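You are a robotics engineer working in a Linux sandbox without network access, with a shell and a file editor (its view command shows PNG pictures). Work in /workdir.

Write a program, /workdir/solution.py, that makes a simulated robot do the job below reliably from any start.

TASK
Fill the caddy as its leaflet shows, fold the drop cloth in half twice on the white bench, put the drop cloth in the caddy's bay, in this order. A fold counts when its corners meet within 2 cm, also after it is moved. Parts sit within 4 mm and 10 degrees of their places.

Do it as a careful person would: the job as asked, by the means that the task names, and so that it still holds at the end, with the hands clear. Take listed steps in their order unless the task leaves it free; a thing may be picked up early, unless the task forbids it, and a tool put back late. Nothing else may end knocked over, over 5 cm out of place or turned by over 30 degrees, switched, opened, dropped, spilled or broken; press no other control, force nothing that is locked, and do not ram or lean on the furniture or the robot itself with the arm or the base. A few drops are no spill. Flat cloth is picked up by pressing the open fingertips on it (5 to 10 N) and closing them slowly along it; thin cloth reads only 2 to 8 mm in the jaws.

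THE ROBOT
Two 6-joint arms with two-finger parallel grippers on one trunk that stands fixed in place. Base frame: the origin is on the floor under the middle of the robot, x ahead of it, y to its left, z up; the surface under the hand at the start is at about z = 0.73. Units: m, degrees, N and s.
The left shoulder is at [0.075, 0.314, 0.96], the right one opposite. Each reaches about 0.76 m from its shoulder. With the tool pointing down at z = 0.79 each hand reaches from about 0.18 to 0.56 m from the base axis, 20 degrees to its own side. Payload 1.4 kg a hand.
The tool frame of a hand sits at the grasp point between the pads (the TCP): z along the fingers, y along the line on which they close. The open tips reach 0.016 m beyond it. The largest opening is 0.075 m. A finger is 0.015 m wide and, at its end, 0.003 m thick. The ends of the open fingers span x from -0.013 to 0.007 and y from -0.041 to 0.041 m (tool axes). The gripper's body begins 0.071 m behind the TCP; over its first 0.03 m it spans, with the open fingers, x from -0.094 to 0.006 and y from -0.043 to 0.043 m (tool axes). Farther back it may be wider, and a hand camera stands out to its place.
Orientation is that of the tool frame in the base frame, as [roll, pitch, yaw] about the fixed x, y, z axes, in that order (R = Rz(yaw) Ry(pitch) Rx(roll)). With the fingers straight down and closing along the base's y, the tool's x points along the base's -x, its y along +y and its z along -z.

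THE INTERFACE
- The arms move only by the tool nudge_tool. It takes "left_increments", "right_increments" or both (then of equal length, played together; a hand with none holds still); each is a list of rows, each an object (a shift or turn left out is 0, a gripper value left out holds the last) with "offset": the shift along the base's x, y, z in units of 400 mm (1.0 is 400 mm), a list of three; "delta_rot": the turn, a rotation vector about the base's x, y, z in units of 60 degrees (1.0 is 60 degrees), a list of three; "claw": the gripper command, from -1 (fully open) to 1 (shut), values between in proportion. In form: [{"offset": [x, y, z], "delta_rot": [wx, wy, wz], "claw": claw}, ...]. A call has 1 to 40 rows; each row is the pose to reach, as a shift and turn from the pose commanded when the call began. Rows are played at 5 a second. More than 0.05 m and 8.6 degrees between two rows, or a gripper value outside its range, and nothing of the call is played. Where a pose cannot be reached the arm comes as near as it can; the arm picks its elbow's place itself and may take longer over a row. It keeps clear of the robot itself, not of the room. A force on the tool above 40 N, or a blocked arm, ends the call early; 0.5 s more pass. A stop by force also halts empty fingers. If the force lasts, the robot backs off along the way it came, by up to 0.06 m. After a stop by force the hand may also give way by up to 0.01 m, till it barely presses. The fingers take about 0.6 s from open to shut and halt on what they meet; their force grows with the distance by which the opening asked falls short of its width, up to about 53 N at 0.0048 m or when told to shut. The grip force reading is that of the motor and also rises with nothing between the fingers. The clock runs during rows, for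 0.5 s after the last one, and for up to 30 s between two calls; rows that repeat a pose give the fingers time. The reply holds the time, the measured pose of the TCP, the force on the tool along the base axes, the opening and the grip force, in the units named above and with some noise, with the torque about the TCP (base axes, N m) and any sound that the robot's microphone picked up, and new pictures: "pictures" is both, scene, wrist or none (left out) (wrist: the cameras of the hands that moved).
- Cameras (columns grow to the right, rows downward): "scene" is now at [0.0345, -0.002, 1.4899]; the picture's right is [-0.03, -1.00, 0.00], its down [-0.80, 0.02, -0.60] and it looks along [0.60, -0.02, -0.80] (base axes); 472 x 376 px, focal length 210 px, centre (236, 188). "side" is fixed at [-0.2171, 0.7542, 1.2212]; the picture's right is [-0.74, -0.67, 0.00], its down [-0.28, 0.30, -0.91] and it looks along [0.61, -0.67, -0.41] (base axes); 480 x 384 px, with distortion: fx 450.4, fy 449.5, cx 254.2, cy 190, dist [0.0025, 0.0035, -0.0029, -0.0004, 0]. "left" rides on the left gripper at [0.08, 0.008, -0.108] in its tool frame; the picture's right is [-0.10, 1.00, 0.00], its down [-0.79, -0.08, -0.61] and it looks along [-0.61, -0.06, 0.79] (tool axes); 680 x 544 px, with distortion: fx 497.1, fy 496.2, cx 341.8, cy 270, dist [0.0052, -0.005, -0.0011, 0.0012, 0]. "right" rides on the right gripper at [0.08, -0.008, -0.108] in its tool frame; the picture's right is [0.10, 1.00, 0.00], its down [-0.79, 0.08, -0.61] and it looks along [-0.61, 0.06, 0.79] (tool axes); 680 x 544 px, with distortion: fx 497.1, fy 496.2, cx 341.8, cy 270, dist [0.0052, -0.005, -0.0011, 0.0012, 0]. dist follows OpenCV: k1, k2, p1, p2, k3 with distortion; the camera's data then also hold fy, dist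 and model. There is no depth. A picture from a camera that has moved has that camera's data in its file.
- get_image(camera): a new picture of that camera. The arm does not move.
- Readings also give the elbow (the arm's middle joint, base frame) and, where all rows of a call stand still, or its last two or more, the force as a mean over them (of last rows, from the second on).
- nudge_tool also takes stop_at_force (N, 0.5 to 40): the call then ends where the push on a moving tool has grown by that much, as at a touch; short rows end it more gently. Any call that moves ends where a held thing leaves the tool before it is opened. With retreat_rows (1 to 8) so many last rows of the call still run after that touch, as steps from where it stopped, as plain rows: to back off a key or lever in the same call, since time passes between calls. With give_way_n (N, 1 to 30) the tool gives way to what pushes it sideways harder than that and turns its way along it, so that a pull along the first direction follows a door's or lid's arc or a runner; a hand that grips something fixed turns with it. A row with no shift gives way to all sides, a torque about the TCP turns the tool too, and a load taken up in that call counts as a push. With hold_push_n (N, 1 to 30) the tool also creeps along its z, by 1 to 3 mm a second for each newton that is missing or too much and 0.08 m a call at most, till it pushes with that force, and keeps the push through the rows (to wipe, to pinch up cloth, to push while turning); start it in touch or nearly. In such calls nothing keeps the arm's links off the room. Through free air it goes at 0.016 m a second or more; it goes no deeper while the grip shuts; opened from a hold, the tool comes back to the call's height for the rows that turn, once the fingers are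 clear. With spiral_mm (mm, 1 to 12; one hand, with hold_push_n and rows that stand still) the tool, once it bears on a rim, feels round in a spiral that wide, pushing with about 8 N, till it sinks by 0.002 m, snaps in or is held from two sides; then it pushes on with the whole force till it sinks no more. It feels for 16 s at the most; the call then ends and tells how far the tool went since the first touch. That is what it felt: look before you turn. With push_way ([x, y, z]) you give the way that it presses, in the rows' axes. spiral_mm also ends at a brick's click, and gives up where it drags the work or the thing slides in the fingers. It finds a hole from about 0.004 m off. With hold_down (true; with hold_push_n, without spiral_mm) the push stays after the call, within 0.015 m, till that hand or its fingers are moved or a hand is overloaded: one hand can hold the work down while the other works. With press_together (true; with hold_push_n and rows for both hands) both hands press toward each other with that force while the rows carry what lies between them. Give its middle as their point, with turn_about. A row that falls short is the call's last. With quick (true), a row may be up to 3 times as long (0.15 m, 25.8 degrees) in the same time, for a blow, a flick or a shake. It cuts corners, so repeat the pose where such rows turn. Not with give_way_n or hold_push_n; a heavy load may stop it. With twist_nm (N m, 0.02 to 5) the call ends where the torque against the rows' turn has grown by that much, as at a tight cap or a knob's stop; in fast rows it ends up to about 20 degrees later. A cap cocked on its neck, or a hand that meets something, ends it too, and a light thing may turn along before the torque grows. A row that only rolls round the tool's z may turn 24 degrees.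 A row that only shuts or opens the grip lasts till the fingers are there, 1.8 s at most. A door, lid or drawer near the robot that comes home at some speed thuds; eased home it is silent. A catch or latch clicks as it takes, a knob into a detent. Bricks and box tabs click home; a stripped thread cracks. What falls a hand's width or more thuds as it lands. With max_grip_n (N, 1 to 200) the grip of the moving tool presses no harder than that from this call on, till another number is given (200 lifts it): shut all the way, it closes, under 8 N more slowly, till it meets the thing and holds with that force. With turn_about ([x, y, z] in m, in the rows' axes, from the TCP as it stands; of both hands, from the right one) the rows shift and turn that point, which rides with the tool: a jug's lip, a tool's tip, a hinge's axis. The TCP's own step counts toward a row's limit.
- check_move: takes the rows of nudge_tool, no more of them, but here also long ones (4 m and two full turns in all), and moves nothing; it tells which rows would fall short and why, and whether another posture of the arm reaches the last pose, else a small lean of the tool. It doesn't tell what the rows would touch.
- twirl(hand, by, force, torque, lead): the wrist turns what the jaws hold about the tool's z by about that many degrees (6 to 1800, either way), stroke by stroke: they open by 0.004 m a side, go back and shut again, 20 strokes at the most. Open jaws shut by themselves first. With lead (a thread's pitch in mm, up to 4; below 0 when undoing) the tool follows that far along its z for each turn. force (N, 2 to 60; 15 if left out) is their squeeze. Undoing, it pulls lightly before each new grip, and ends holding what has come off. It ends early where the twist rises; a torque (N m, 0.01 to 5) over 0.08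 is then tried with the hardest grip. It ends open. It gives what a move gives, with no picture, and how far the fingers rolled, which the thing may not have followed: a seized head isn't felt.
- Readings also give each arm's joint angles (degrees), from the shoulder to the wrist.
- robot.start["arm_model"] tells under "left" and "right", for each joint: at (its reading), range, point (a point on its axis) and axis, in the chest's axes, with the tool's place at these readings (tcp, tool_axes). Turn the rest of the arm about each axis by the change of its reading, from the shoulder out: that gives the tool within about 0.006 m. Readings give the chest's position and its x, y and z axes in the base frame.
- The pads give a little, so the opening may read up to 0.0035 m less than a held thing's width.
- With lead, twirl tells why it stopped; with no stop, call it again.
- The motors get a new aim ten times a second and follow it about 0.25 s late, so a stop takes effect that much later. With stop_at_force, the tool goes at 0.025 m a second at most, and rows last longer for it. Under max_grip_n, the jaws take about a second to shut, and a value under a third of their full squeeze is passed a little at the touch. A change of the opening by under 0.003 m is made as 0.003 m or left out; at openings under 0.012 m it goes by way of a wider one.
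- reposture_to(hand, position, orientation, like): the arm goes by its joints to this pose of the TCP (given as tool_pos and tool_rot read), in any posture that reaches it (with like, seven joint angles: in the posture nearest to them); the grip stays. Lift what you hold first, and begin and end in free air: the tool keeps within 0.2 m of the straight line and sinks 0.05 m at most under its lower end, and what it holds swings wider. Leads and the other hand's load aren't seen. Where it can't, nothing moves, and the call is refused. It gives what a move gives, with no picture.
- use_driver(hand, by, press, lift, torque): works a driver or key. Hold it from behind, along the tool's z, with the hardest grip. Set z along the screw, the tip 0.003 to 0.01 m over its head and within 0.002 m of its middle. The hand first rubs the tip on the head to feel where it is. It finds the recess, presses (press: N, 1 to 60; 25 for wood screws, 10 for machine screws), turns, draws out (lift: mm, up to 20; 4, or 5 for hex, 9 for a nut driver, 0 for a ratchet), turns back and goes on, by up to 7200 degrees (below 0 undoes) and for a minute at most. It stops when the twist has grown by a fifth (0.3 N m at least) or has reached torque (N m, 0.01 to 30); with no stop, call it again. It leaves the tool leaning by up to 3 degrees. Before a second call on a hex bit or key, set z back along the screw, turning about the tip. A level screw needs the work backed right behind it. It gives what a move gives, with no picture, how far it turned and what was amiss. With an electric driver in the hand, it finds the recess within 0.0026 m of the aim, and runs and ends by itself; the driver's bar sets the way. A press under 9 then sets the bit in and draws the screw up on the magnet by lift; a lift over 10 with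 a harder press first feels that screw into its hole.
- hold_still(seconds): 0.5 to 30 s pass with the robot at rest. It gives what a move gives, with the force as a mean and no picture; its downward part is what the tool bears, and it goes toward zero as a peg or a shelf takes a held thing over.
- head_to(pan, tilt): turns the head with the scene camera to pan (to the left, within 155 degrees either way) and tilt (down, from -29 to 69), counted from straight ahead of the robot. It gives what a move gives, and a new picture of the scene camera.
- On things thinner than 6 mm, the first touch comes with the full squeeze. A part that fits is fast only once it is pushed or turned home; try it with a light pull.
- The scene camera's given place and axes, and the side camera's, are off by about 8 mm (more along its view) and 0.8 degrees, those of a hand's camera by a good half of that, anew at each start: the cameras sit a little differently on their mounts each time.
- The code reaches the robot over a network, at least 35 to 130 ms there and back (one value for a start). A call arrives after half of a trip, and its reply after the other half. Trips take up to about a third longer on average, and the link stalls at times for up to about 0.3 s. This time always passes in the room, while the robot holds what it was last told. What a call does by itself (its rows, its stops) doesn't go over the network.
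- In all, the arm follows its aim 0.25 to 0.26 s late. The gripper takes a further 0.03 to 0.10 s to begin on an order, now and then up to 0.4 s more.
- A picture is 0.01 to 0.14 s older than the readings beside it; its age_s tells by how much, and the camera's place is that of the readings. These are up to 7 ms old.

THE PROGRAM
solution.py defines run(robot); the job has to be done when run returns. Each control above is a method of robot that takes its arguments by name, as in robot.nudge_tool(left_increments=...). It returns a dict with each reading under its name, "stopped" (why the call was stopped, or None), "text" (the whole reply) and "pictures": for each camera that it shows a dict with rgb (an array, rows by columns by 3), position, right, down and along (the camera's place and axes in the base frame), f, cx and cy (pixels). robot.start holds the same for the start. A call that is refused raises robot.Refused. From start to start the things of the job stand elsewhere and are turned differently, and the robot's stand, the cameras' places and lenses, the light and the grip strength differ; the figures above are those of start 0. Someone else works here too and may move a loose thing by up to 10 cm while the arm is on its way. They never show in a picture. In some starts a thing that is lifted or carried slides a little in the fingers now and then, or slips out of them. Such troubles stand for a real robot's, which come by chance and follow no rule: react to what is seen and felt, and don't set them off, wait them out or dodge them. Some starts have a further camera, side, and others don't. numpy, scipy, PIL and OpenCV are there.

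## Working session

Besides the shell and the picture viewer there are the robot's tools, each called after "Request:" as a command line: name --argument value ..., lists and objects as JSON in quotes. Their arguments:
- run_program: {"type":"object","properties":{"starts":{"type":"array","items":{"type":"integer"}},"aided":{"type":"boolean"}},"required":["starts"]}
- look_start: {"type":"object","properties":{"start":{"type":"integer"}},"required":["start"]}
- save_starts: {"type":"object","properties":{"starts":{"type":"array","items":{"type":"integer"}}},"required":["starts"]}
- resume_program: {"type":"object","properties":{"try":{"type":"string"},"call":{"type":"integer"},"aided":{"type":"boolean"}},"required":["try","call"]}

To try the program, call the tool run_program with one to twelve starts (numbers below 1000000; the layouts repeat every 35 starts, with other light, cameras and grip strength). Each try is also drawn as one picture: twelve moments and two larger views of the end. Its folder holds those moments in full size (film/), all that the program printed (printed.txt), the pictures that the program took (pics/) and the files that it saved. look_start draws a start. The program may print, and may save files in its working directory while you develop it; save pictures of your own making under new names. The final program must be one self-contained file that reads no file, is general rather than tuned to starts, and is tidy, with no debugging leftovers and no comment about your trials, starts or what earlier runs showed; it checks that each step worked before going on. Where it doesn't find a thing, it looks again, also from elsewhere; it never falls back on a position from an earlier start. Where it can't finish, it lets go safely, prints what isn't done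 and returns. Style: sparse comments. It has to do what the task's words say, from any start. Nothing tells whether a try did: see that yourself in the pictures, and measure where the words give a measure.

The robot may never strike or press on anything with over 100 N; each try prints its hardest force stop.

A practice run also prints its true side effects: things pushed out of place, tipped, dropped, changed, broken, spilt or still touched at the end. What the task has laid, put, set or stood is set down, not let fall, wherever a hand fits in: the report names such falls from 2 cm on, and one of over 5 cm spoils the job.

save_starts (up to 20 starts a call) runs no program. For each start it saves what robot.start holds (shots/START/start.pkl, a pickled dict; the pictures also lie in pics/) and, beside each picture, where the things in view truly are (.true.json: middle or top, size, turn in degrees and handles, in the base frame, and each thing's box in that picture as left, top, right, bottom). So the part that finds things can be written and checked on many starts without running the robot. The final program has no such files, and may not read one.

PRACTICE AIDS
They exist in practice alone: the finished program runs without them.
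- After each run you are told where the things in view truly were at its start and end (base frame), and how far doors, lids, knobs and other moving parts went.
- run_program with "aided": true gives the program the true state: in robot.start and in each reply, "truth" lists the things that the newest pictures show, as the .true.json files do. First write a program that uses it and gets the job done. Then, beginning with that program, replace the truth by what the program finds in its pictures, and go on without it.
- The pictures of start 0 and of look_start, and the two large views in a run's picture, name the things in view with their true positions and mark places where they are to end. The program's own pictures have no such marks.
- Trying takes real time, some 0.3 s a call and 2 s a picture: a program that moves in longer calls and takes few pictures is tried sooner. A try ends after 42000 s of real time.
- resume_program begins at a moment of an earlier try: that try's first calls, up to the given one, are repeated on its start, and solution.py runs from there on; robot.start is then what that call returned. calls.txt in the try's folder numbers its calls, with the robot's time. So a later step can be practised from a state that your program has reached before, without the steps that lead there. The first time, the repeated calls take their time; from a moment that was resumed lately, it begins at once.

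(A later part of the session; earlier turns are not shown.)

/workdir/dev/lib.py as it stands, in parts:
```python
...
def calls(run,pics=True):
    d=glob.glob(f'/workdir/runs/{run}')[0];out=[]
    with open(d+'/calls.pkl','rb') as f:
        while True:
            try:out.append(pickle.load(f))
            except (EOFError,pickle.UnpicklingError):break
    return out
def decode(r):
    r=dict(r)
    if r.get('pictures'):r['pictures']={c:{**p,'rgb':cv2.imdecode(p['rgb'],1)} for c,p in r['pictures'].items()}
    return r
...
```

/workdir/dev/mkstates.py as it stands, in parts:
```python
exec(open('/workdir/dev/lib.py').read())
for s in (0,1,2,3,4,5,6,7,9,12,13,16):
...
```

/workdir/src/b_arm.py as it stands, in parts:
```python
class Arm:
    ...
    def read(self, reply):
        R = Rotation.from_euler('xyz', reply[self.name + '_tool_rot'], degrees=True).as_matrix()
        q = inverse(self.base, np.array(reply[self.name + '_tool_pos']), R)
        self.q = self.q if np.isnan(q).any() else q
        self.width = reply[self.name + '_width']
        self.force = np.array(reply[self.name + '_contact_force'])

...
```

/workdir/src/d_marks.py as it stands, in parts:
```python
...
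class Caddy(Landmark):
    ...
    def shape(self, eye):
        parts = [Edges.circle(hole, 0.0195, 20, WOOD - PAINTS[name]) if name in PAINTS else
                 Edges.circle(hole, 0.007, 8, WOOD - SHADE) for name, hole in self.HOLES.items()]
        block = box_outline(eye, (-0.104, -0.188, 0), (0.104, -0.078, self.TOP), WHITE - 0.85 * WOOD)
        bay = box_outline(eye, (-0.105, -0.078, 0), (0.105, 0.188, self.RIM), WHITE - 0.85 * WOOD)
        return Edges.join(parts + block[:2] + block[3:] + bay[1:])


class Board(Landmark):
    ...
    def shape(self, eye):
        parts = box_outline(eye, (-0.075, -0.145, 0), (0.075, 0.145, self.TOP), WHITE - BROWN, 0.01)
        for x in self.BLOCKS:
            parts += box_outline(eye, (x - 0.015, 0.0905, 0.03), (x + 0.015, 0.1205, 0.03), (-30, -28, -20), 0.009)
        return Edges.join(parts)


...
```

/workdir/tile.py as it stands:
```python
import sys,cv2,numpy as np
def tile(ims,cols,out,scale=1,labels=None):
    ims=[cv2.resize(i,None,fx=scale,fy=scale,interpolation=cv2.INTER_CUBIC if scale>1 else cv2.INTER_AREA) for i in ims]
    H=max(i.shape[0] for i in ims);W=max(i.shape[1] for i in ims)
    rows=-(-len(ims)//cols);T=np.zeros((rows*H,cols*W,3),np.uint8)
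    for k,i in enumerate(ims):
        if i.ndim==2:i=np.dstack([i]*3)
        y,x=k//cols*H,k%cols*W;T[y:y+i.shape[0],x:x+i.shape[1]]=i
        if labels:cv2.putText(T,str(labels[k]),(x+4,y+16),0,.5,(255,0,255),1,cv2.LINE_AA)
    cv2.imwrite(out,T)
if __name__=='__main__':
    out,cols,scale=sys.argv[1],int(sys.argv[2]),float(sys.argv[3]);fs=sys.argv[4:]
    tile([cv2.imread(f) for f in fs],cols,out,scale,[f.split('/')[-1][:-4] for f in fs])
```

Request:
run_program --starts '[13,12,2,6,1]' --aided true

```text
start 13: the program ran to its end; ended at 115 s after 84 calls; force stops 0; side effects: none; picture: runs/007_start13/film.png
truly, at the start (base frame, m): paint caddy middle [0.467, -0.285, 0.748], turned -172.0 degrees; red paint pot middle [0.314, 0.478, 0.752], turned 119.0 degrees; yellow paint pot middle [0.387, 0.371, 0.764], turned -169.0 degrees; green paint pot middle [0.574, 0.453, 0.752], turned -55.0 degrees; blue paint pot middle [0.566, 0.374, 0.752], turned -176.0 degrees; white paint pot middle [0.475, 0.53, 0.752], turned -91.0 degrees; black paint pot middle [0.427, 0.317, 0.764], turned -116.0 degrees; stencil brush middle [0.486, 0.424, 0.791], turned -94.0 degrees; stencil brush middle [0.483, 0.372, 0.791], turned -94.0 degrees; stencil brush middle [0.479, 0.32, 0.791], turned -94.0 degrees; drop cloth middle [0.445, 0.13, 0.731], its own corners [[0.245, 0.277, 0.731], [0.247, -0.018, 0.731], [0.643, -0.016, 0.731], [0.643, 0.275, 0.731]], 99% lying open; white bench top [0.545, -0.12, 0.73], turned -90.0 degrees; caddy's bay top [0.474, -0.34, 0.736], turned -172.0 degrees; brown project board middle [0.378, 0.38, 0.745], turned -94.0 degrees
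truly, at the end (base frame, m): paint caddy middle [0.467, -0.285, 0.748], turned -172.0 degrees; red paint pot middle [0.314, 0.478, 0.752], turned 119.0 degrees; yellow paint pot middle [0.387, 0.371, 0.764], turned -169.0 degrees; green paint pot middle [0.574, 0.453, 0.752], turned -55.0 degrees; blue paint pot middle [0.566, 0.374, 0.752], turned -176.0 degrees; white paint pot middle [0.475, 0.53, 0.752], turned -91.0 degrees; black paint pot middle [0.427, 0.317, 0.764], turned -116.0 degrees; stencil brush middle [0.486, 0.424, 0.791], turned -94.0 degrees; stencil brush middle [0.483, 0.372, 0.791], turned -94.0 degrees; stencil brush middle [0.479, 0.32, 0.791], turned -94.0 degrees; drop cloth middle [0.489, -0.282, 0.754], its own corners [[0.607, -0.388, 0.762], [0.479, -0.136, 0.755], [0.491, -0.187, 0.766], [0.45, -0.325, 0.751]], 35% lying open; white bench top [0.545, -0.12, 0.73], turned -90.0 degrees; caddy's bay top [0.474, -0.34, 0.736], turned -172.0 degrees; brown project board middle [0.378, 0.38, 0.745], turned -94.0 degrees

start 12: the program ran to its end; ended at 127 s after 80 calls; force stops 0; side effects: none; picture: runs/007_start12/film.png
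truly, at the start (base frame, m): paint caddy middle [0.463, -0.342, 0.748], turned -95.0 degrees; red paint pot middle [0.3, 0.4, 0.752], turned 131.0 degrees; yellow paint pot middle [0.246, 0.281, 0.764], turned 99.0 degrees; green paint pot middle [0.268, 0.222, 0.764], turned -112.0 degrees; blue paint pot middle [0.575, 0.367, 0.752], turned 54.0 degrees; white paint pot middle [0.485, 0.413, 0.752], turned -81.0 degrees; black paint pot middle [0.553, 0.236, 0.752], turned -104.0 degrees; stencil brush middle [0.487, 0.341, 0.791], turned -87.0 degrees; stencil brush middle [0.49, 0.289, 0.791], turned -87.0 degrees; stencil brush middle [0.493, 0.237, 0.791], turned -87.0 degrees; drop cloth middle [0.445, 0.03, 0.731], its own corners [[0.245, 0.177, 0.731], [0.247, -0.118, 0.731], [0.643, -0.116, 0.731], [0.643, 0.175, 0.731]], 99% lying open; white bench top [0.545, -0.22, 0.73], turned -90.0 degrees; caddy's bay top [0.518, -0.347, 0.736], turned -95.0 degrees; brown project board middle [0.385, 0.283, 0.745], turned -87.0 degrees
truly, at the end (base frame, m): paint caddy middle [0.463, -0.342, 0.748], turned -95.0 degrees; red paint pot middle [0.3, 0.4, 0.752], turned 131.0 degrees; yellow paint pot middle [0.297, 0.27, 0.764], turned 100.0 degrees; green paint pot middle [0.268, 0.222, 0.764], turned -112.0 degrees; blue paint pot middle [0.575, 0.367, 0.752], turned 54.0 degrees; white paint pot middle [0.485, 0.413, 0.752], turned -81.0 degrees; black paint pot middle [0.553, 0.236, 0.752], turned -104.0 degrees; stencil brush middle [0.487, 0.341, 0.791], turned -87.0 degrees; stencil brush middle [0.49, 0.289, 0.791], turned -87.0 degrees; stencil brush middle [0.493, 0.237, 0.791], turned -87.0 degrees; drop cloth middle [0.503, -0.309, 0.752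], its own corners [[0.522, -0.324, 0.754], [0.516, -0.196, 0.752], [0.529, -0.229, 0.75], [0.515, -0.372, 0.753]], 22% lying open; white bench top [0.545, -0.22, 0.73], turned -90.0 degrees; caddy's bay top [0.518, -0.347, 0.736], turned -95.0 degrees

start 2: the program ran to its end; ended at 125 s after 82 calls; force stops 0; side effects: none; picture: runs/007_start2/film.png
truly, at the start (base frame, m): paint caddy middle [0.532, -0.352, 0.748], turned -73.0 degrees; red paint pot middle [0.638, 0.333, 0.745], turned 95.0 degrees; yellow paint pot middle [0.51, 0.31, 0.764], turned 71.0 degrees; green paint pot middle [0.354, 0.388, 0.745], turned 7.0 degrees; blue paint pot middle [0.295, 0.261, 0.752], turned -104.0 degrees; white paint pot middle [0.542, 0.205, 0.752], turned -159.0 degrees; black paint pot middle [0.552, 0.422, 0.752], turned 22.0 degrees; stencil brush middle [0.557, 0.351, 0.791], turned -84.0 degrees; stencil brush middle [0.563, 0.3, 0.791], turned -84.0 degrees; stencil brush middle [0.568, 0.248, 0.791], turned -84.0 degrees; drop cloth middle [0.445, 0.03, 0.731], its own corners [[0.245, 0.177, 0.731], [0.247, -0.118, 0.731], [0.643, -0.116, 0.731], [0.643, 0.175, 0.731]], 99% lying open; white bench top [0.545, -0.22, 0.73], turned -90.0 degrees; caddy's bay top [0.585, -0.336, 0.736], turned -73.0 degrees; brown project board middle [0.459, 0.288, 0.745], turned -84.0 degrees
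truly, at the end (base frame, m): paint caddy middle [0.532, -0.352, 0.748], turned -73.0 degrees; red paint pot middle [0.638, 0.333, 0.745], turned 95.0 degrees; yellow paint pot middle [0.51, 0.31, 0.764], turned 71.0 degrees; green paint pot middle [0.354, 0.388, 0.745], turned 7.0 degrees; blue paint pot middle [0.295, 0.261, 0.752], turned -104.0 degrees; white paint pot middle [0.542, 0.205, 0.752], turned -159.0 degrees; black paint pot middle [0.552, 0.422, 0.752], turned 22.0 degrees; stencil brush middle [0.557, 0.351, 0.791], turned -84.0 degrees; stencil brush middle [0.563, 0.3, 0.791], turned -84.0 degrees; stencil brush middle [0.568, 0.248, 0.791], turned -84.0 degrees; drop cloth middle [0.585, -0.331, 0.752], its own corners [[0.509, -0.418, 0.74], [0.556, -0.377, 0.754], [0.635, -0.272, 0.737], [0.609, -0.375, 0.757]], 20% lying open; white bench top [0.545, -0.22, 0.73], turned -90.0 degrees; caddy's bay top [0.585, -0.336, 0.736], turned -73.0 degrees

start 6: the program ran to its end; ended at 118 s after 86 calls; force stops 0; side effects: none; picture: runs/007_start6/film.png
truly, at the start (base frame, m): paint caddy middle [0.516, -0.459, 0.748], turned -179.0 degrees; red paint pot middle [0.415, 0.311, 0.764], turned 32.0 degrees; yellow paint pot middle [0.267, 0.342, 0.752], turned 85.0 degrees; green paint pot middle [0.601, 0.346, 0.752], turned 9.0 degrees; blue paint pot middle [0.332, 0.358, 0.752], turned 160.0 degrees; white paint pot middle [0.623, 0.158, 0.752], turned -1.0 degrees; black paint pot middle [0.503, 0.158, 0.752], turned -47.0 degrees; stencil brush middle [0.55, 0.302, 0.791], turned -90.0 degrees; stencil brush middle [0.55, 0.25, 0.791], turned -90.0 degrees; stencil brush middle [0.55, 0.198, 0.791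], turned -90.0 degrees; drop cloth middle [0.495, -0.02, 0.731], its own corners [[0.295, 0.127, 0.731], [0.297, -0.168, 0.731], [0.693, -0.166, 0.731], [0.693, 0.125, 0.731]], 99% lying open; white bench top [0.595, -0.27, 0.73], turned -90.0 degrees; caddy's bay top [0.517, -0.514, 0.736], turned -179.0 degrees; brown project board middle [0.445, 0.25, 0.745], turned -90.0 degrees
truly, at the end (base frame, m): paint caddy middle [0.516, -0.459, 0.748], turned -179.0 degrees; red paint pot middle [0.415, 0.311, 0.764], turned 32.0 degrees; yellow paint pot middle [0.267, 0.342, 0.752], turned 85.0 degrees; green paint pot middle [0.601, 0.346, 0.752], turned 9.0 degrees; blue paint pot middle [0.332, 0.358, 0.752], turned 160.0 degrees; white paint pot middle [0.623, 0.158, 0.752], turned -1.0 degrees; black paint pot middle [0.503, 0.158, 0.752], turned -47.0 degrees; stencil brush middle [0.55, 0.302, 0.791], turned -90.0 degrees; stencil brush middle [0.55, 0.25, 0.791], turned -90.0 degrees; stencil brush middle [0.55, 0.198, 0.791], turned -90.0 degrees; drop cloth middle [0.548, -0.499, 0.752], its own corners [[0.547, -0.434, 0.739], [0.677, -0.389, 0.731], [0.589, -0.531, 0.739], [0.486, -0.537, 0.747]], 26% lying open; white bench top [0.595, -0.27, 0.73], turned -90.0 degrees; caddy's bay top [0.517, -0.514, 0.736], turned -179.0 degrees

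start 1: the program ran to its end; ended at 135 s after 83 calls; force stops 0; side effects: none; picture: runs/007_start1/film.png
truly, at the start (base frame, m): paint caddy middle [0.388, -0.405, 0.748], turned -81.0 degrees; red paint pot middle [0.282, 0.275, 0.764], turned -7.0 degrees; yellow paint pot middle [0.55, 0.272, 0.745], turned 87.0 degrees; green paint pot middle [0.23, 0.196, 0.764], turned 110.0 degrees; blue paint pot middle [0.359, 0.35, 0.752], turned -53.0 degrees; black paint pot middle [0.302, 0.342, 0.752], turned 129.0 degrees; stencil brush middle [0.475, 0.298, 0.791], turned -90.0 degrees; stencil brush middle [0.475, 0.246, 0.791], turned -90.0 degrees; stencil brush middle [0.475, 0.194, 0.791], turned -90.0 degrees; drop cloth middle [0.395, -0.02, 0.731], its own corners [[0.195, 0.127, 0.731], [0.197, -0.168, 0.731], [0.593, -0.166, 0.731], [0.593, 0.125, 0.731]], 99% lying open; white bench top [0.495, -0.27, 0.73], turned -90.0 degrees; caddy's bay top [0.442, -0.397, 0.736], turned -81.0 degrees; brown project board middle [0.37, 0.245, 0.745], turned -90.0 degrees; paint caddy leaflet middle [0.714, -0.039, 0.863], turned -90.0 degrees
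truly, at the end (base frame, m): paint caddy middle [0.388, -0.405, 0.748], turned -81.0 degrees; red paint pot middle [0.282, 0.275, 0.764], turned -7.0 degrees; yellow paint pot middle [0.55, 0.272, 0.745], turned 87.0 degrees; green paint pot middle [0.23, 0.196, 0.764], turned 110.0 degrees; blue paint pot middle [0.359, 0.35, 0.752], turned -53.0 degrees; black paint pot middle [0.302, 0.342, 0.752], turned 129.0 degrees; stencil brush middle [0.475, 0.298, 0.791], turned -90.0 degrees; stencil brush middle [0.475, 0.246, 0.791], turned -90.0 degrees; stencil brush middle [0.475, 0.194, 0.791], turned -90.0 degrees; drop cloth middle [0.462, -0.347, 0.751], its own corners [[0.375, -0.377, 0.737], [0.402, -0.419, 0.737], [0.605, -0.237, 0.731], [0.374, -0.287, 0.747]], 32% lying open; white bench top [0.495, -0.27, 0.73], turned -90.0 degrees; caddy's bay top [0.442, -0.397, 0.736], turned -81.0 degrees
```

```bash
cd /workdir; for s in 13 12 2 6 1; do echo == $s; grep -E "fold|carry|FOLD|BAY|closed|real|Trouble" runs/007_start$s/log.txt | cut -c1-190; done
```

```text
== 13
fold1 (0.04, 0.005, 0.014, 6, 0.3, 5)
9 closed left p [0.6193 0.2546 0.7463] pitch 17.6 F [ 5.  -1.3  7.4] w 0.0043 g 5.8 stop None
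9 closed right p [0.6116 0.0211 0.7429] pitch 37.5 F [-4.3 -1.   7.5] w 0.0027 g 5.4 stop None
   CLOTH FOLD1 30 t 47 [[0.251, 0.272, 0.731], [0.258, -0.024, 0.731], [0.271, 0.005, 0.734], [0.278, 0.261, 0.734]] 0.757 0.46
   FOLD1 errors [ 0.027 -0.011  0.003] [0.013 0.029 0.003]
real 660
fold2 (0.04, 0.005, 0, 6, 0)
35 closed left p [0.3363 0.2637 0.7483] pitch 0.8 F [-0.8  1.   9.7] w 0.0035 g 8.0 stop None
   CLOTH FOLD2 56 t 79 [[0.358, 0.191, 0.731], [0.262, -0.015, 0.731], [0.274, 0.014, 0.735], [0.329, 0.035, 0.751]] 0.768 0.25
   FOLD2 spread 0.22727076362788065
real 860
carry ('open', 0.04, 6)
63 closed right p [0.3326 0.0082 0.7491] pitch 1.4 F [-1.2 -0.9  9.2] w 0.0020 g 49.8 stop None
   CLOTH BAY 84 t 115 [[0.607, -0.388, 0.762], [0.479, -0.136, 0.755], [0.491, -0.187, 0.766], [0.45, -0.325, 0.751]] 0.787 0.35
   BAY spread 0.2827313212221101 [[-0.128, 0.13, 0.032], [-0.034, -0.137, 0.025], [-0.039, -0.085, 0.036], [0.019, 0.046, 0.021]]
real 1172
== 12
fold1 (0.04, -0.01, 0.012, 'hold', 0.3, 5)
8 closed left p [0.661  0.1609 0.7473] pitch 28.6 F [ 3.4 -1.8  9.6] w 0.0024 g 53.0 stop None
8 closed right p [ 0.6606 -0.0871  0.7478] pitch 39.0 F [-5.7 -1.7  8. ] w 0.0018 g 52.5 stop None
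   CLOTH FOLD1 28 t 42 [[0.251, 0.19, 0.731], [0.253, -0.105, 0.731], [0.298, -0.093, 0.734], [0.274, 0.175, 0.734]] 0.753 0.43
   FOLD1 errors [ 0.023 -0.015  0.003] [0.045 0.012 0.003]
real 624
fold2 (0.04, -0.008, 0, 'hold', 0)
34 closed left p [0.3488 0.1699 0.7475] pitch 0.8 F [ 2.2  0.1 10.1] w 0.0022 g 28.8 stop None
   CLOTH FOLD2 54 t 79 [[0.343, -0.011, 0.736], [0.263, -0.09, 0.731], [0.309, -0.077, 0.734], [0.354, -0.06, 0.745]] 0.778 0.19
   FOLD2 spread 0.11254332499086742
real 886
carry ('mid', 0.06, 'hold')
60 closed right p [ 0.3566 -0.0416  0.7496] pitch 0.9 F [-2.2 -0.1  8.9] w 0.0062 g 25.6 stop None
   CLOTH BAY 80 t 127 [[0.522, -0.324, 0.754], [0.516, -0.196, 0.752], [0.529, -0.229, 0.75], [0.515, -0.372, 0.753]] 0.78 0.22
   BAY spread 0.17600568172647155 [[-0.021, 0.051, 0.024], [-0.148, 0.035, 0.022], [-0.116, 0.051, 0.02], [0.027, 0.047, 0.023]]
real 1307
== 2
fold1 (0.025, 0.003, 0.006, 6, 0.3, 20)
8 closed left p [0.6361 0.1662 0.7503] pitch 27.8 F [ 3.7 -1.6  3. ] w 0.0062 g 0.0 stop stopped in row 6 (left hand): the held thing left the tool; the commanded pose is now the measured on
8 closed right p [ 0.6387 -0.098   0.7508] pitch 26.4 F [-2.9 -0.8  1. ] w 0.0062 g 0.1 stop stopped in row 6 (left hand): the held thing left the tool; the commanded pose is now the measure
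   CLOTH FOLD1 29 t 51 [[0.251, 0.172, 0.732], [0.248, -0.119, 0.731], [0.642, -0.122, 0.731], [0.643, 0.171, 0.731]] 0.736 1.0
   FOLD1 errors [ 0.392 -0.001 -0.001] [ 0.394 -0.003  0.   ]
real 481
fold2 (0.04, -0.008, 0, 6, 35)
35 closed left p [0.3453 0.1639 0.7466] pitch 1.1 F [ 0.4 -0.8 10. ] w 0.0022 g 56.9 stop None
   CLOTH FOLD2 56 t 83 [[0.279, -0.062, 0.734], [0.241, -0.102, 0.731], [0.638, -0.11, 0.731], [0.479, 0.11, 0.731]] 0.76 0.53
   FOLD2 spread 0.3970805963529319
real 760
carry ('spine', 0.04, 6)
61 closed right p [0.3469 0.0106 0.7486] pitch 2.0 F [-0.5  0.  10.1] w 0.0020 g 57.2 stop None
   CLOTH BAY 82 t 125 [[0.509, -0.418, 0.74], [0.556, -0.377, 0.754], [0.635, -0.272, 0.737], [0.609, -0.375, 0.757]] 0.781 0.2
   BAY spread 0.19287560758167424 [[0.057, -0.047, 0.01], [0.033, 0.011, 0.024], [-0.044, 0.118, 0.007], [0.047, 0.062, 0.027]]
real 1079
== 6
fold1 (0.03, -0.008, 0.008, 6, 1.0, 20)
9 closed left p [0.6793 0.1163 0.7475] pitch 38.4 F [ 1.2 -0.6  8.7] w 0.0018 g 57.1 stop None
9 closed right p [ 0.6816 -0.1592  0.7442] pitch 32.7 F [4.9 0.4 8. ] w 0.0000 g 43.9 stop None
   CLOTH FOLD1 30 t 45 [[0.277, 0.119, 0.731], [0.324, -0.175, 0.731], [0.556, 0.056, 0.731], [0.287, 0.122, 0.733]] 0.76 0.56
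   FOLD1 errors [0.01  0.003 0.002] [0.232 0.231 0.   ]
real 533
fold2 (0.04, 0.01, 1, 6, 0)
37 closed left p [0.3854 0.1176 0.7502] pitch 1.5 F [-0.2 -0.9  3.4] w 0.0052 g 0.0 stop stopped in row 7 (left hand): the held thing left the tool; the commanded pose is now the measured on
   CLOTH FOLD2 58 t 81 [[0.239, 0.001, 0.731], [0.332, -0.177, 0.731], [0.555, -0.056, 0.734], [0.42, -0.112, 0.744]] 0.769 0.35
   FOLD2 spread 0.321113687033113
real 791
carry ('open', 0.05, 6)
65 closed right p [ 0.3884 -0.1502  0.7498] pitch 0.7 F [-1.2 -1.3  9.8] w 0.0036 g 57.3 stop None
   CLOTH BAY 86 t 118 [[0.547, -0.434, 0.739], [0.677, -0.389, 0.731], [0.589, -0.531, 0.739], [0.486, -0.537, 0.747]] 0.794 0.26
   BAY spread 0.24215903865022265 [[-0.031, -0.026, 0.009], [-0.161, -0.07, 0.001], [-0.072, 0.072, 0.009], [0.031, 0.077, 0.017]]
real 1166
== 1
fold1 (0.02, 0.002, 0.02, 4, 0.0, 0)
9 closed left p [0.5742 0.1201 0.7486] pitch 13.8 F [0.6 0.  7.5] w 0.0016 g 0.0 stop None
9 closed right p [ 0.5747 -0.1493  0.7472] pitch 11.8 F [-3.3 -0.9  5.3] w 0.0019 g 0.0 stop None
   CLOTH FOLD1 30 t 52 [[0.195, 0.127, 0.731], [0.197, -0.168, 0.731], [0.59, -0.171, 0.731], [0.592, 0.127, 0.731]] 0.735 0.99
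   FOLD1 errors [0.397 0.    0.   ] [ 0.393 -0.003  0.   ]
real 574
fold2 (0.06, -0.008, 0, 8, 0)
35 closed left p [0.2947 0.1022 0.748 ] pitch 1.9 F [-0.8 -0.2 10.9] w 0.0090 g 48.1 stop None
   CLOTH FOLD2 56 t 91 [[0.222, -0.097, 0.736], [0.185, -0.145, 0.731], [0.583, -0.166, 0.731], [0.466, 0.073, 0.731]] 0.751 0.55
   FOLD2 spread 0.39855363503548674
real 813
carry ('mid', 0.07, 8)
62 closed right p [ 0.2999 -0.0901  0.7459] pitch 0.3 F [-1.1 -0.7 10.3] w 0.0029 g 51.7 stop None
   CLOTH BAY 83 t 134 [[0.375, -0.377, 0.737], [0.402, -0.419, 0.737], [0.605, -0.237, 0.731], [0.374, -0.287, 0.747]] 0.786 0.32
   BAY spread 0.27270680226206306 [[-0.028, -0.012, 0.007], [0.018, 0.007, 0.007], [-0.128, 0.238, 0.001], [-0.117, 0.002, 0.017]]
real 1161
```

```bash
cd /workdir; cut -c1-175 runs/007_start13/log.txt | head -50
```

```text
fold1 (0.04, 0.005, 0.014, 6, 0.3, 5)
7 over left p [0.6216 0.2599 0.7487] pitch 17.9 F [-8.9  0.6  1.5] w 0.0400 g 0.1 stop None
7 over right p [0.6182 0.0145 0.7476] pitch 38.4 F [ 8.4  5.7 -2.7] w 0.0400 g 0.1 stop None
   goal [array([0.6222, 0.26  , 0.7468]), array([0.617 , 0.0143, 0.7464])]
8 pressed left p [0.6196 0.2613 0.7461] pitch 17.6 F [ 6.1 -0.2  8.8] w 0.0400 g 0.0 stop None
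8 pressed right p [0.6137 0.0129 0.7431] pitch 37.4 F [4.4 2.  9.9] w 0.0400 g 0.1 stop None
9 closed left p [0.6193 0.2546 0.7463] pitch 17.6 F [ 5.  -1.3  7.4] w 0.0043 g 5.8 stop None
9 closed right p [0.6116 0.0211 0.7429] pitch 37.5 F [-4.3 -1.   7.5] w 0.0027 g 5.4 stop None
   CLOTH pinched 12 t 27 [[0.251, 0.272, 0.731], [0.258, -0.025, 0.731], [0.645, 0.017, 0.75], [0.64, 0.254, 0.731]] 0.764 0.97
13 arc 0.50 left p [0.4406 0.2532 0.9074] pitch 9.6 F [ 6.3 -1.7  0.4] w 0.0022 g 49.5 stop None
13 arc 0.50 right p [0.4366 0.022  0.9076] pitch 9.5 F [6.4 5.8 0. ] w 0.0020 g 50.4 stop None
   CLOTH arc 15 t 31 [[0.251, 0.272, 0.732], [0.258, -0.024, 0.731], [0.447, 0.014, 0.882], [0.456, 0.248, 0.876]] 0.906 0.51
16 arc 0.80 left p [0.328  0.2578 0.8497] pitch 7.6 F [ 2.9 -1.9 -1.1] w 0.0022 g 50.2 stop None
16 arc 0.80 right p [0.3347 0.0265 0.8512] pitch 8.2 F [ 5.5  6.5 -1.3] w 0.0020 g 50.3 stop None
   CLOTH arc 18 t 34 [[0.251, 0.272, 0.732], [0.258, -0.024, 0.731], [0.347, 0.018, 0.825], [0.344, 0.255, 0.817]] 0.849 0.4
19 arc 1.00 left p [0.2617 0.256  0.7569] pitch 8.7 F [-3.6 -1.   2. ] w 0.0022 g 49.9 stop None
19 arc 1.00 right p [0.2624 0.0225 0.7608] pitch 9.6 F [-5.1 -2.2  2.2] w 0.0020 g 50.7 stop None
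   CLOTH arc 21 t 37 [[0.251, 0.272, 0.732], [0.258, -0.024, 0.731], [0.27, 0.016, 0.732], [0.277, 0.258, 0.734]] 0.766 0.45
   CLOTH opened 24 t 39 [[0.251, 0.272, 0.731], [0.258, -0.024, 0.731], [0.271, 0.005, 0.734], [0.278, 0.261, 0.734]] 0.757 0.46
   CLOTH risen 27 t 42 [[0.251, 0.272, 0.731], [0.258, -0.024, 0.731], [0.271, 0.005, 0.734], [0.278, 0.261, 0.734]] 0.757 0.46
   CLOTH FOLD1 30 t 47 [[0.251, 0.272, 0.731], [0.258, -0.024, 0.731], [0.271, 0.005, 0.734], [0.278, 0.261, 0.734]] 0.757 0.46
   FOLD1 errors [ 0.027 -0.011  0.003] [0.013 0.029 0.003]
real 660
fold2 (0.04, 0.005, 0, 6, 0)
33 over left p [0.336  0.2614 0.7498] pitch 0.2 F [0.2 0.2 2.6] w 0.0395 g 0.1 stop None
   goal [array([0.3362, 0.2607, 0.7465])]
34 pressed left p [0.3365 0.2625 0.7484] pitch 0.3 F [-0.5  1.   8.4] w 0.0395 g 0.1 stop None
35 closed left p [0.3363 0.2637 0.7483] pitch 0.8 F [-0.8  1.   9.7] w 0.0035 g 8.0 stop None
   CLOTH pinched 38 t 63 [[0.253, 0.277, 0.731], [0.265, -0.015, 0.731], [0.275, 0.014, 0.734], [0.285, 0.281, 0.737]] 0.752 0.44
39 arc 0.50 left p [0.3377 0.1387 0.8624] pitch 0.1 F [-4.7  3.3 -0.4] w 0.0020 g 49.9 stop None
   CLOTH arc 41 t 66 [[0.305, 0.271, 0.758], [0.262, -0.014, 0.731], [0.274, 0.015, 0.735], [0.342, 0.15, 0.821]] 0.86 0.34
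42 arc 0.80 left p [0.3352 0.0648 0.8274] pitch 0.2 F [-4.4  4.3  1.3] w 0.0020 g 49.4 stop None
   CLOTH arc 44 t 68 [[0.366, 0.217, 0.735], [0.262, -0.014, 0.731], [0.274, 0.015, 0.735], [0.339, 0.086, 0.79]] 0.824 0.29
45 arc 1.00 left p [0.3357 0.0174 0.7589] pitch 0.3 F [-3.3  4.6  2.6] w 0.0020 g 50.1 stop None
   CLOTH arc 47 t 70 [[0.357, 0.19, 0.731], [0.262, -0.015, 0.731], [0.274, 0.014, 0.735], [0.329, 0.044, 0.754]] 0.771 0.25
   CLOTH opened 50 t 72 [[0.358, 0.191, 0.731], [0.262, -0.015, 0.731], [0.274, 0.014, 0.735], [0.327, 0.036, 0.752]] 0.769 0.25
   CLOTH risen 53 t 74 [[0.358, 0.191, 0.731], [0.262, -0.015, 0.731], [0.274, 0.014, 0.735], [0.329, 0.035, 0.751]] 0.768 0.25
   CLOTH FOLD2 56 t 79 [[0.358, 0.191, 0.731], [0.262, -0.015, 0.731], [0.274, 0.014, 0.735], [0.329, 0.035, 0.751]] 0.768 0.25
   FOLD2 spread 0.22727076362788065
real 860
carry ('open', 0.04, 6)
61 over right p [0.3314 0.0041 0.752 ] pitch 0.6 F [-4.  -6.3  2.1] w 0.0400 g 0.0 stop None
   goal [array([0.3305, 0.0034, 0.7475])]
62 pressed right p [0.3325 0.0031 0.7494] pitch 0.6 F [1.6 0.6 8.4] w 0.0400 g 0.0 stop None
63 closed right p [0.3326 0.0082 0.7491] pitch 1.4 F [-1.2 -0.9  9.2] w 0.0020 g 49.8 stop None
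   CLOTH pinched 66 t 94 [[0.364, 0.181, 0.731], [0.26, -0.021, 0.731], [0.273, 0.007, 0.735], [0.33, 0.024, 0.746]] 0.77 0.26
67 up right p [0.3423 0.0985 0.9488] pitch 16.2 F [-0.1 -2.5 -0.3] w 0.0020 g 50.5 stop None
   CLOTH hanging 69 t 97 [[0.443, 0.155, 0.775], [0.261, -0.008, 0.731], [0.282, 0.015, 0.734], [0.347, 0.104, 0.902]] 0.949 0.22
   CLOTH over bay 72 t 103 [[0.596, -0.386, 0.757], [0.485, -0.126, 0.755], [0.496, -0.177, 0.76], [0.537, -0.323, 0.907]] 0.947 0.28
73 laid right p [ 0.4149 -0.3402  0.7653] pitch 0.8 F [ 4.9 -0.2 -2.5] w 0.0020 g 49.9 stop None
```

```bash
cd /workdir; cat > dev/sheet.py <<'E'
# sheet.py run cam calls... -> /tmp/s.png ; cam may be a list like side,left ; crop via env CROP=x0,y0,x1,y1 (side/scene), K scale
exec(open('/workdir/dev/lib.py').read())
run,cams=sys.argv[1],sys.argv[2].split(',');C=calls(run);want=[int(x) for x in sys.argv[3:]]
crop=[int(x) for x in os.environ['CROP'].split(',')] if 'CROP' in os.environ else None
W=int(os.environ.get('W',400));ims=[]
for i in want:
    for j in range(i,len(C)):
        p=C[j][2].get('pictures') or {}
        hit=[c for c in cams if c in p]
        if hit:
            for c in hit:
                im=cv2.imdecode(p[c]['rgb'],1)[...,::-1]
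                if crop: im=im[crop[1]:crop[3],crop[0]:crop[2]]
                im=cv2.resize(im,(W,int(W*im.shape[0]/im.shape[1])),interpolation=cv2.INTER_CUBIC if W>im.shape[1] else cv2.INTER_AREA).copy()
                cv2.putText(im,f'{j} {c}',(4,16),0,.5,(0,0,255),2);ims.append(im)
            break
n=int(os.environ.get('N',4));h=max(i.shape[0] for i in ims)
out=np.zeros((h*((len(ims)+n-1)//n),W*n,3),np.uint8)
for k,im in enumerate(ims): out[h*(k//n):h*(k//n)+im.shape[0],W*(k%n):W*(k%n+1)]=im
cv2.imwrite(os.environ.get('O','/tmp/s.png'),out)
E
CROP=80,70,400,330 W=400 python dev/sheet.py 007_start13 side 10 14 17 20 28 37 40 43 46 55 68 82
O=/tmp/s2.png python dev/sheet.py 007_start13 left 7 9 13 16 19 22 25 33 35 39 42 45
```

```text
(no output)
```

View /tmp/s.png

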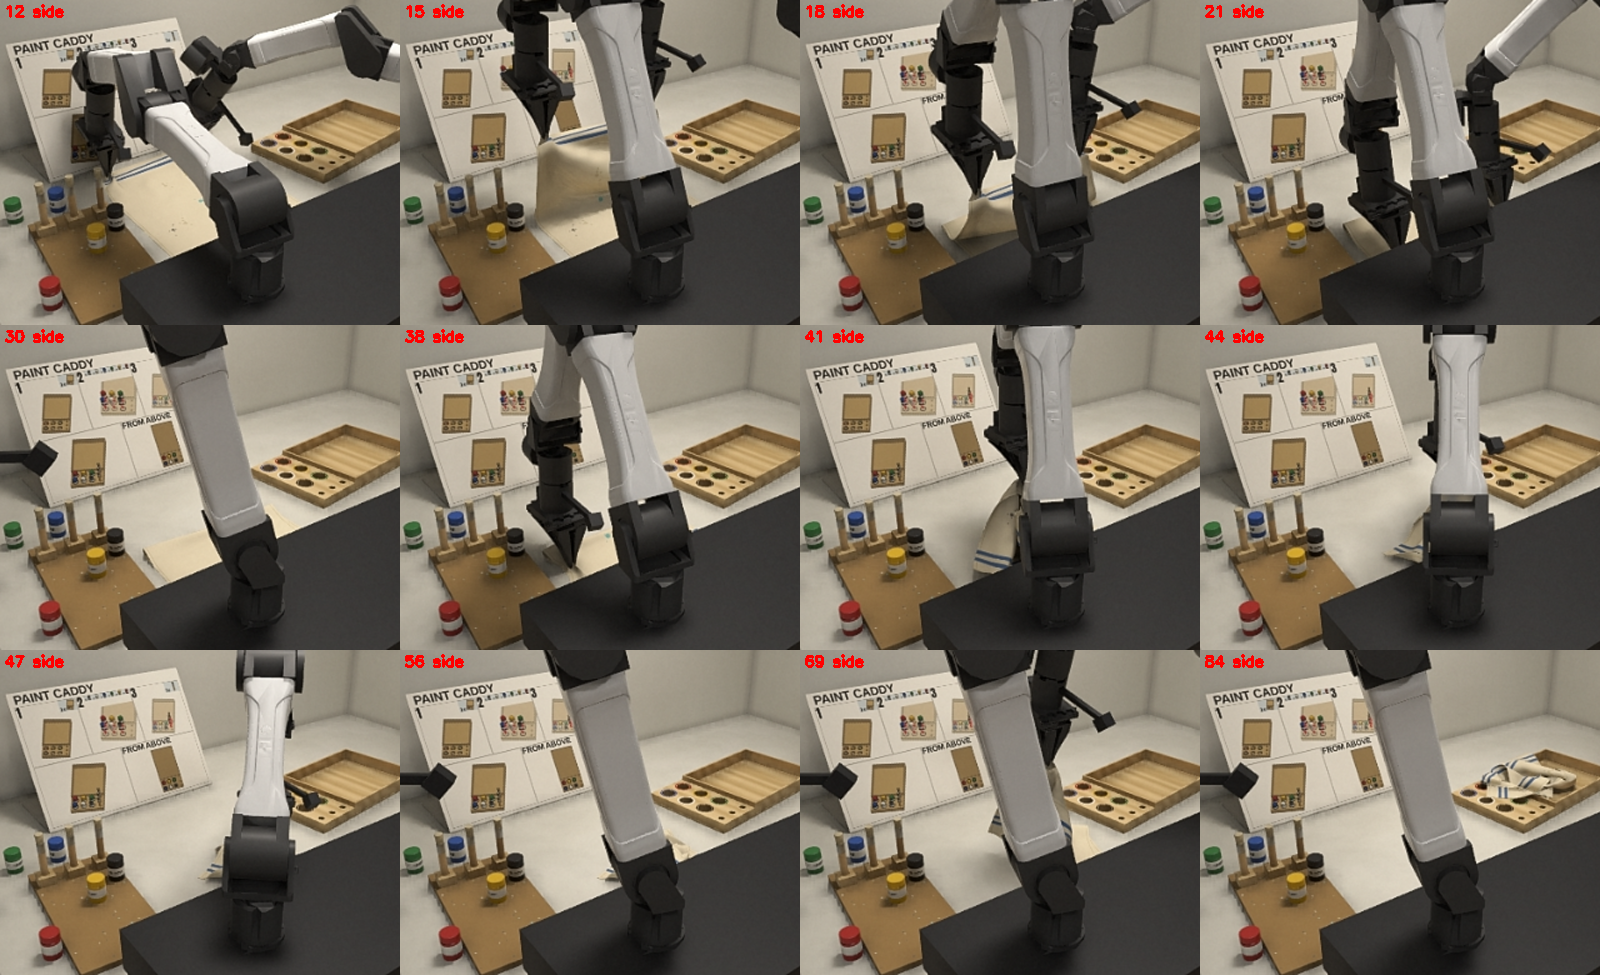

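View /tmp/s2.png

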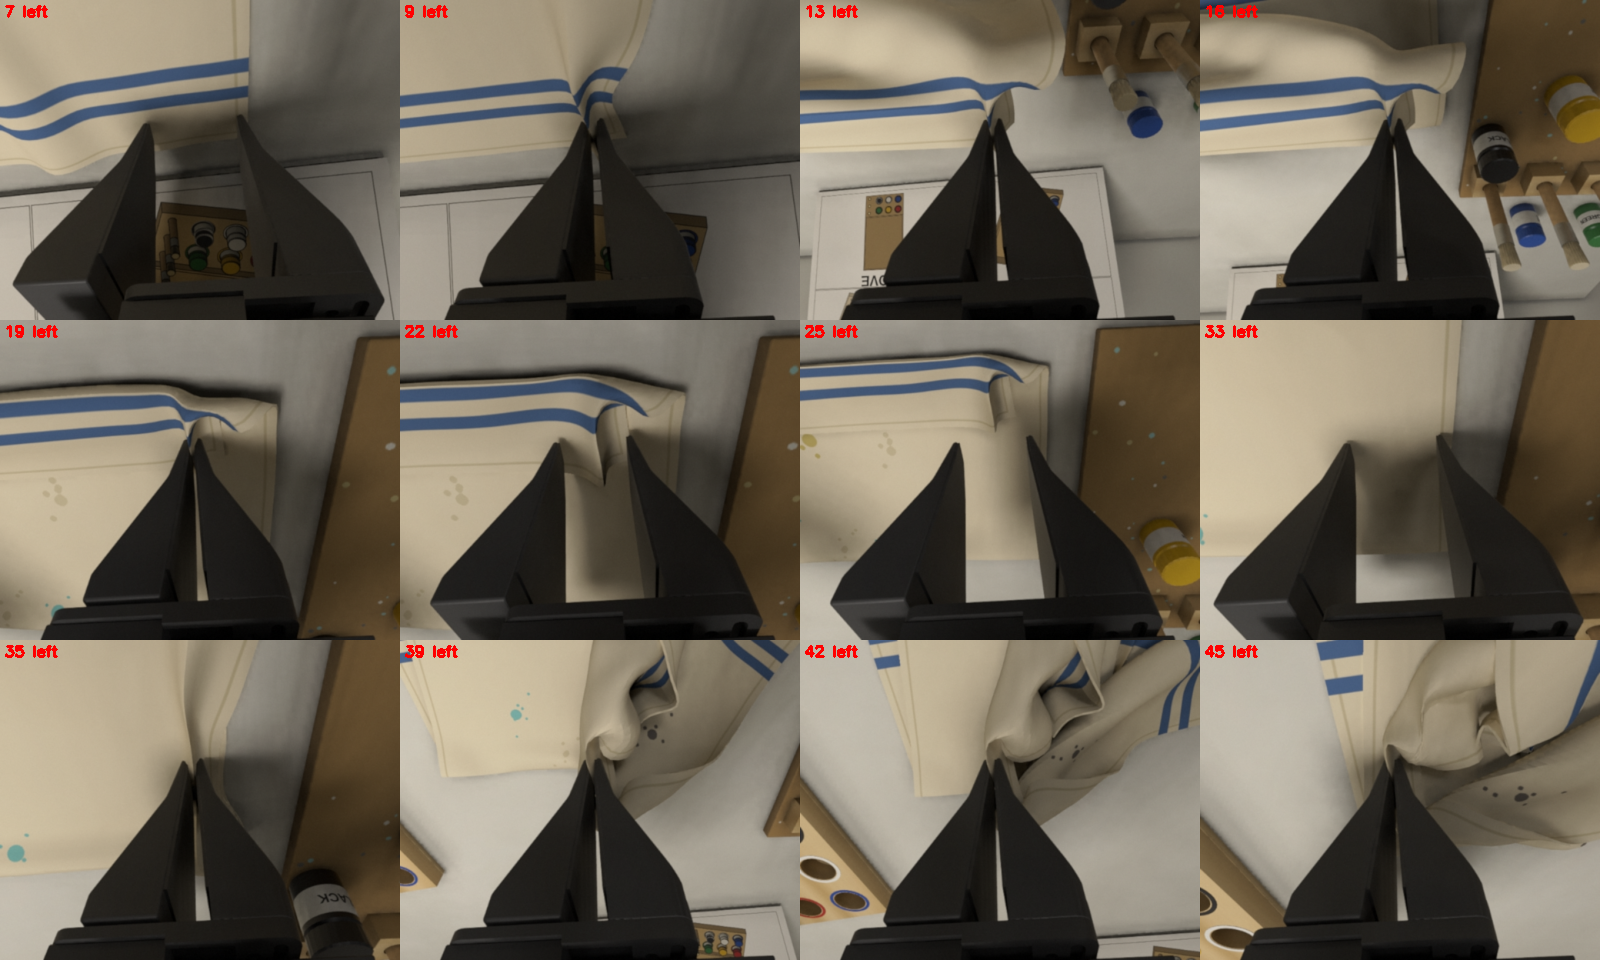

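```bash
cd /workdir; O=/tmp/s.png python dev/sheet.py 007_start6 left 7 9 13 16 19 22 25 ; O=/tmp/s3.png python dev/sheet.py 007_start6 right 7 9 13 16 ; O=/tmp/s2.png python dev/sheet.py 007_start12 left 7 8 11 14 17 20 23 33 34 37 40 43; python - <<'E'
import cv2,numpy as np
cv2.imwrite('/tmp/s.png',np.vstack([cv2.imread('/tmp/s.png'),cv2.imread('/tmp/s3.png')]))
E
grep -E "over|goal|pressed|closed|pinched" runs/007_start6/log.txt | head -8 | cut -c1-170; sed -n 2,12p runs/007_start12/log.txt | cut -c1-420
```

```text
7 over left p [0.6805 0.1207 0.7499] pitch 38.2 F [-5.5  0.9  3.6] w 0.0308 g 0.3 stop None
7 over right p [ 0.6832 -0.162   0.7472] pitch 32.8 F [7.5 1.5 1.8] w 0.0300 g 0.0 stop None
   goal [array([0.6796, 0.1201, 0.7464]), array([ 0.6794, -0.164 ,  0.7467])]
8 pressed left p [0.6798 0.1206 0.7473] pitch 38.1 F [ 6.4 -1.8  9.5] w 0.0306 g 0.2 stop None
8 pressed right p [ 0.6812 -0.1634  0.7439] pitch 32.6 F [6.  1.3 8.7] w 0.0300 g 0.1 stop None
9 closed left p [0.6793 0.1163 0.7475] pitch 38.4 F [ 1.2 -0.6  8.7] w 0.0018 g 57.1 stop None
9 closed right p [ 0.6816 -0.1592  0.7442] pitch 32.7 F [4.9 0.4 8. ] w 0.0000 g 43.9 stop None
   CLOTH pinched 12 t 26 [[0.302, 0.126, 0.732], [0.306, -0.171, 0.731], [0.686, -0.155, 0.731], [0.684, 0.113, 0.731]] 0.741 0.98
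7 over left p [0.6349 0.1699 0.751 ] pitch 22.0 F [ 8.  -2.  -0.9] w 0.0400 g 0.0 stop None
7 over right p [ 0.6372 -0.1051  0.7493] pitch 32.9 F [ 2.9  0.6 -0.5] w 0.0400 g 0.0 stop None
   goal [array([0.6348, 0.1693, 0.7469]), array([ 0.6337, -0.1061,  0.7467])]
8 closed left p [0.661  0.1609 0.7473] pitch 28.6 F [ 3.4 -1.8  9.6] w 0.0024 g 53.0 stop None
8 closed right p [ 0.6606 -0.0871  0.7478] pitch 39.0 F [-5.7 -1.7  8. ] w 0.0018 g 52.5 stop None
dth: 0.0018
right_grip_force: 52.5
right_joint angles: [20.1, 81.9, 0.0, 30.1, 34.2, 95.2, 8.3]
right_elbow: [0.324, -0.2029, 0.997]
left joints allow a turn about the tool's z of: [130.0, -110.0]
right joints allow a turn about the tool's z of: [110.0, -130.0]
```

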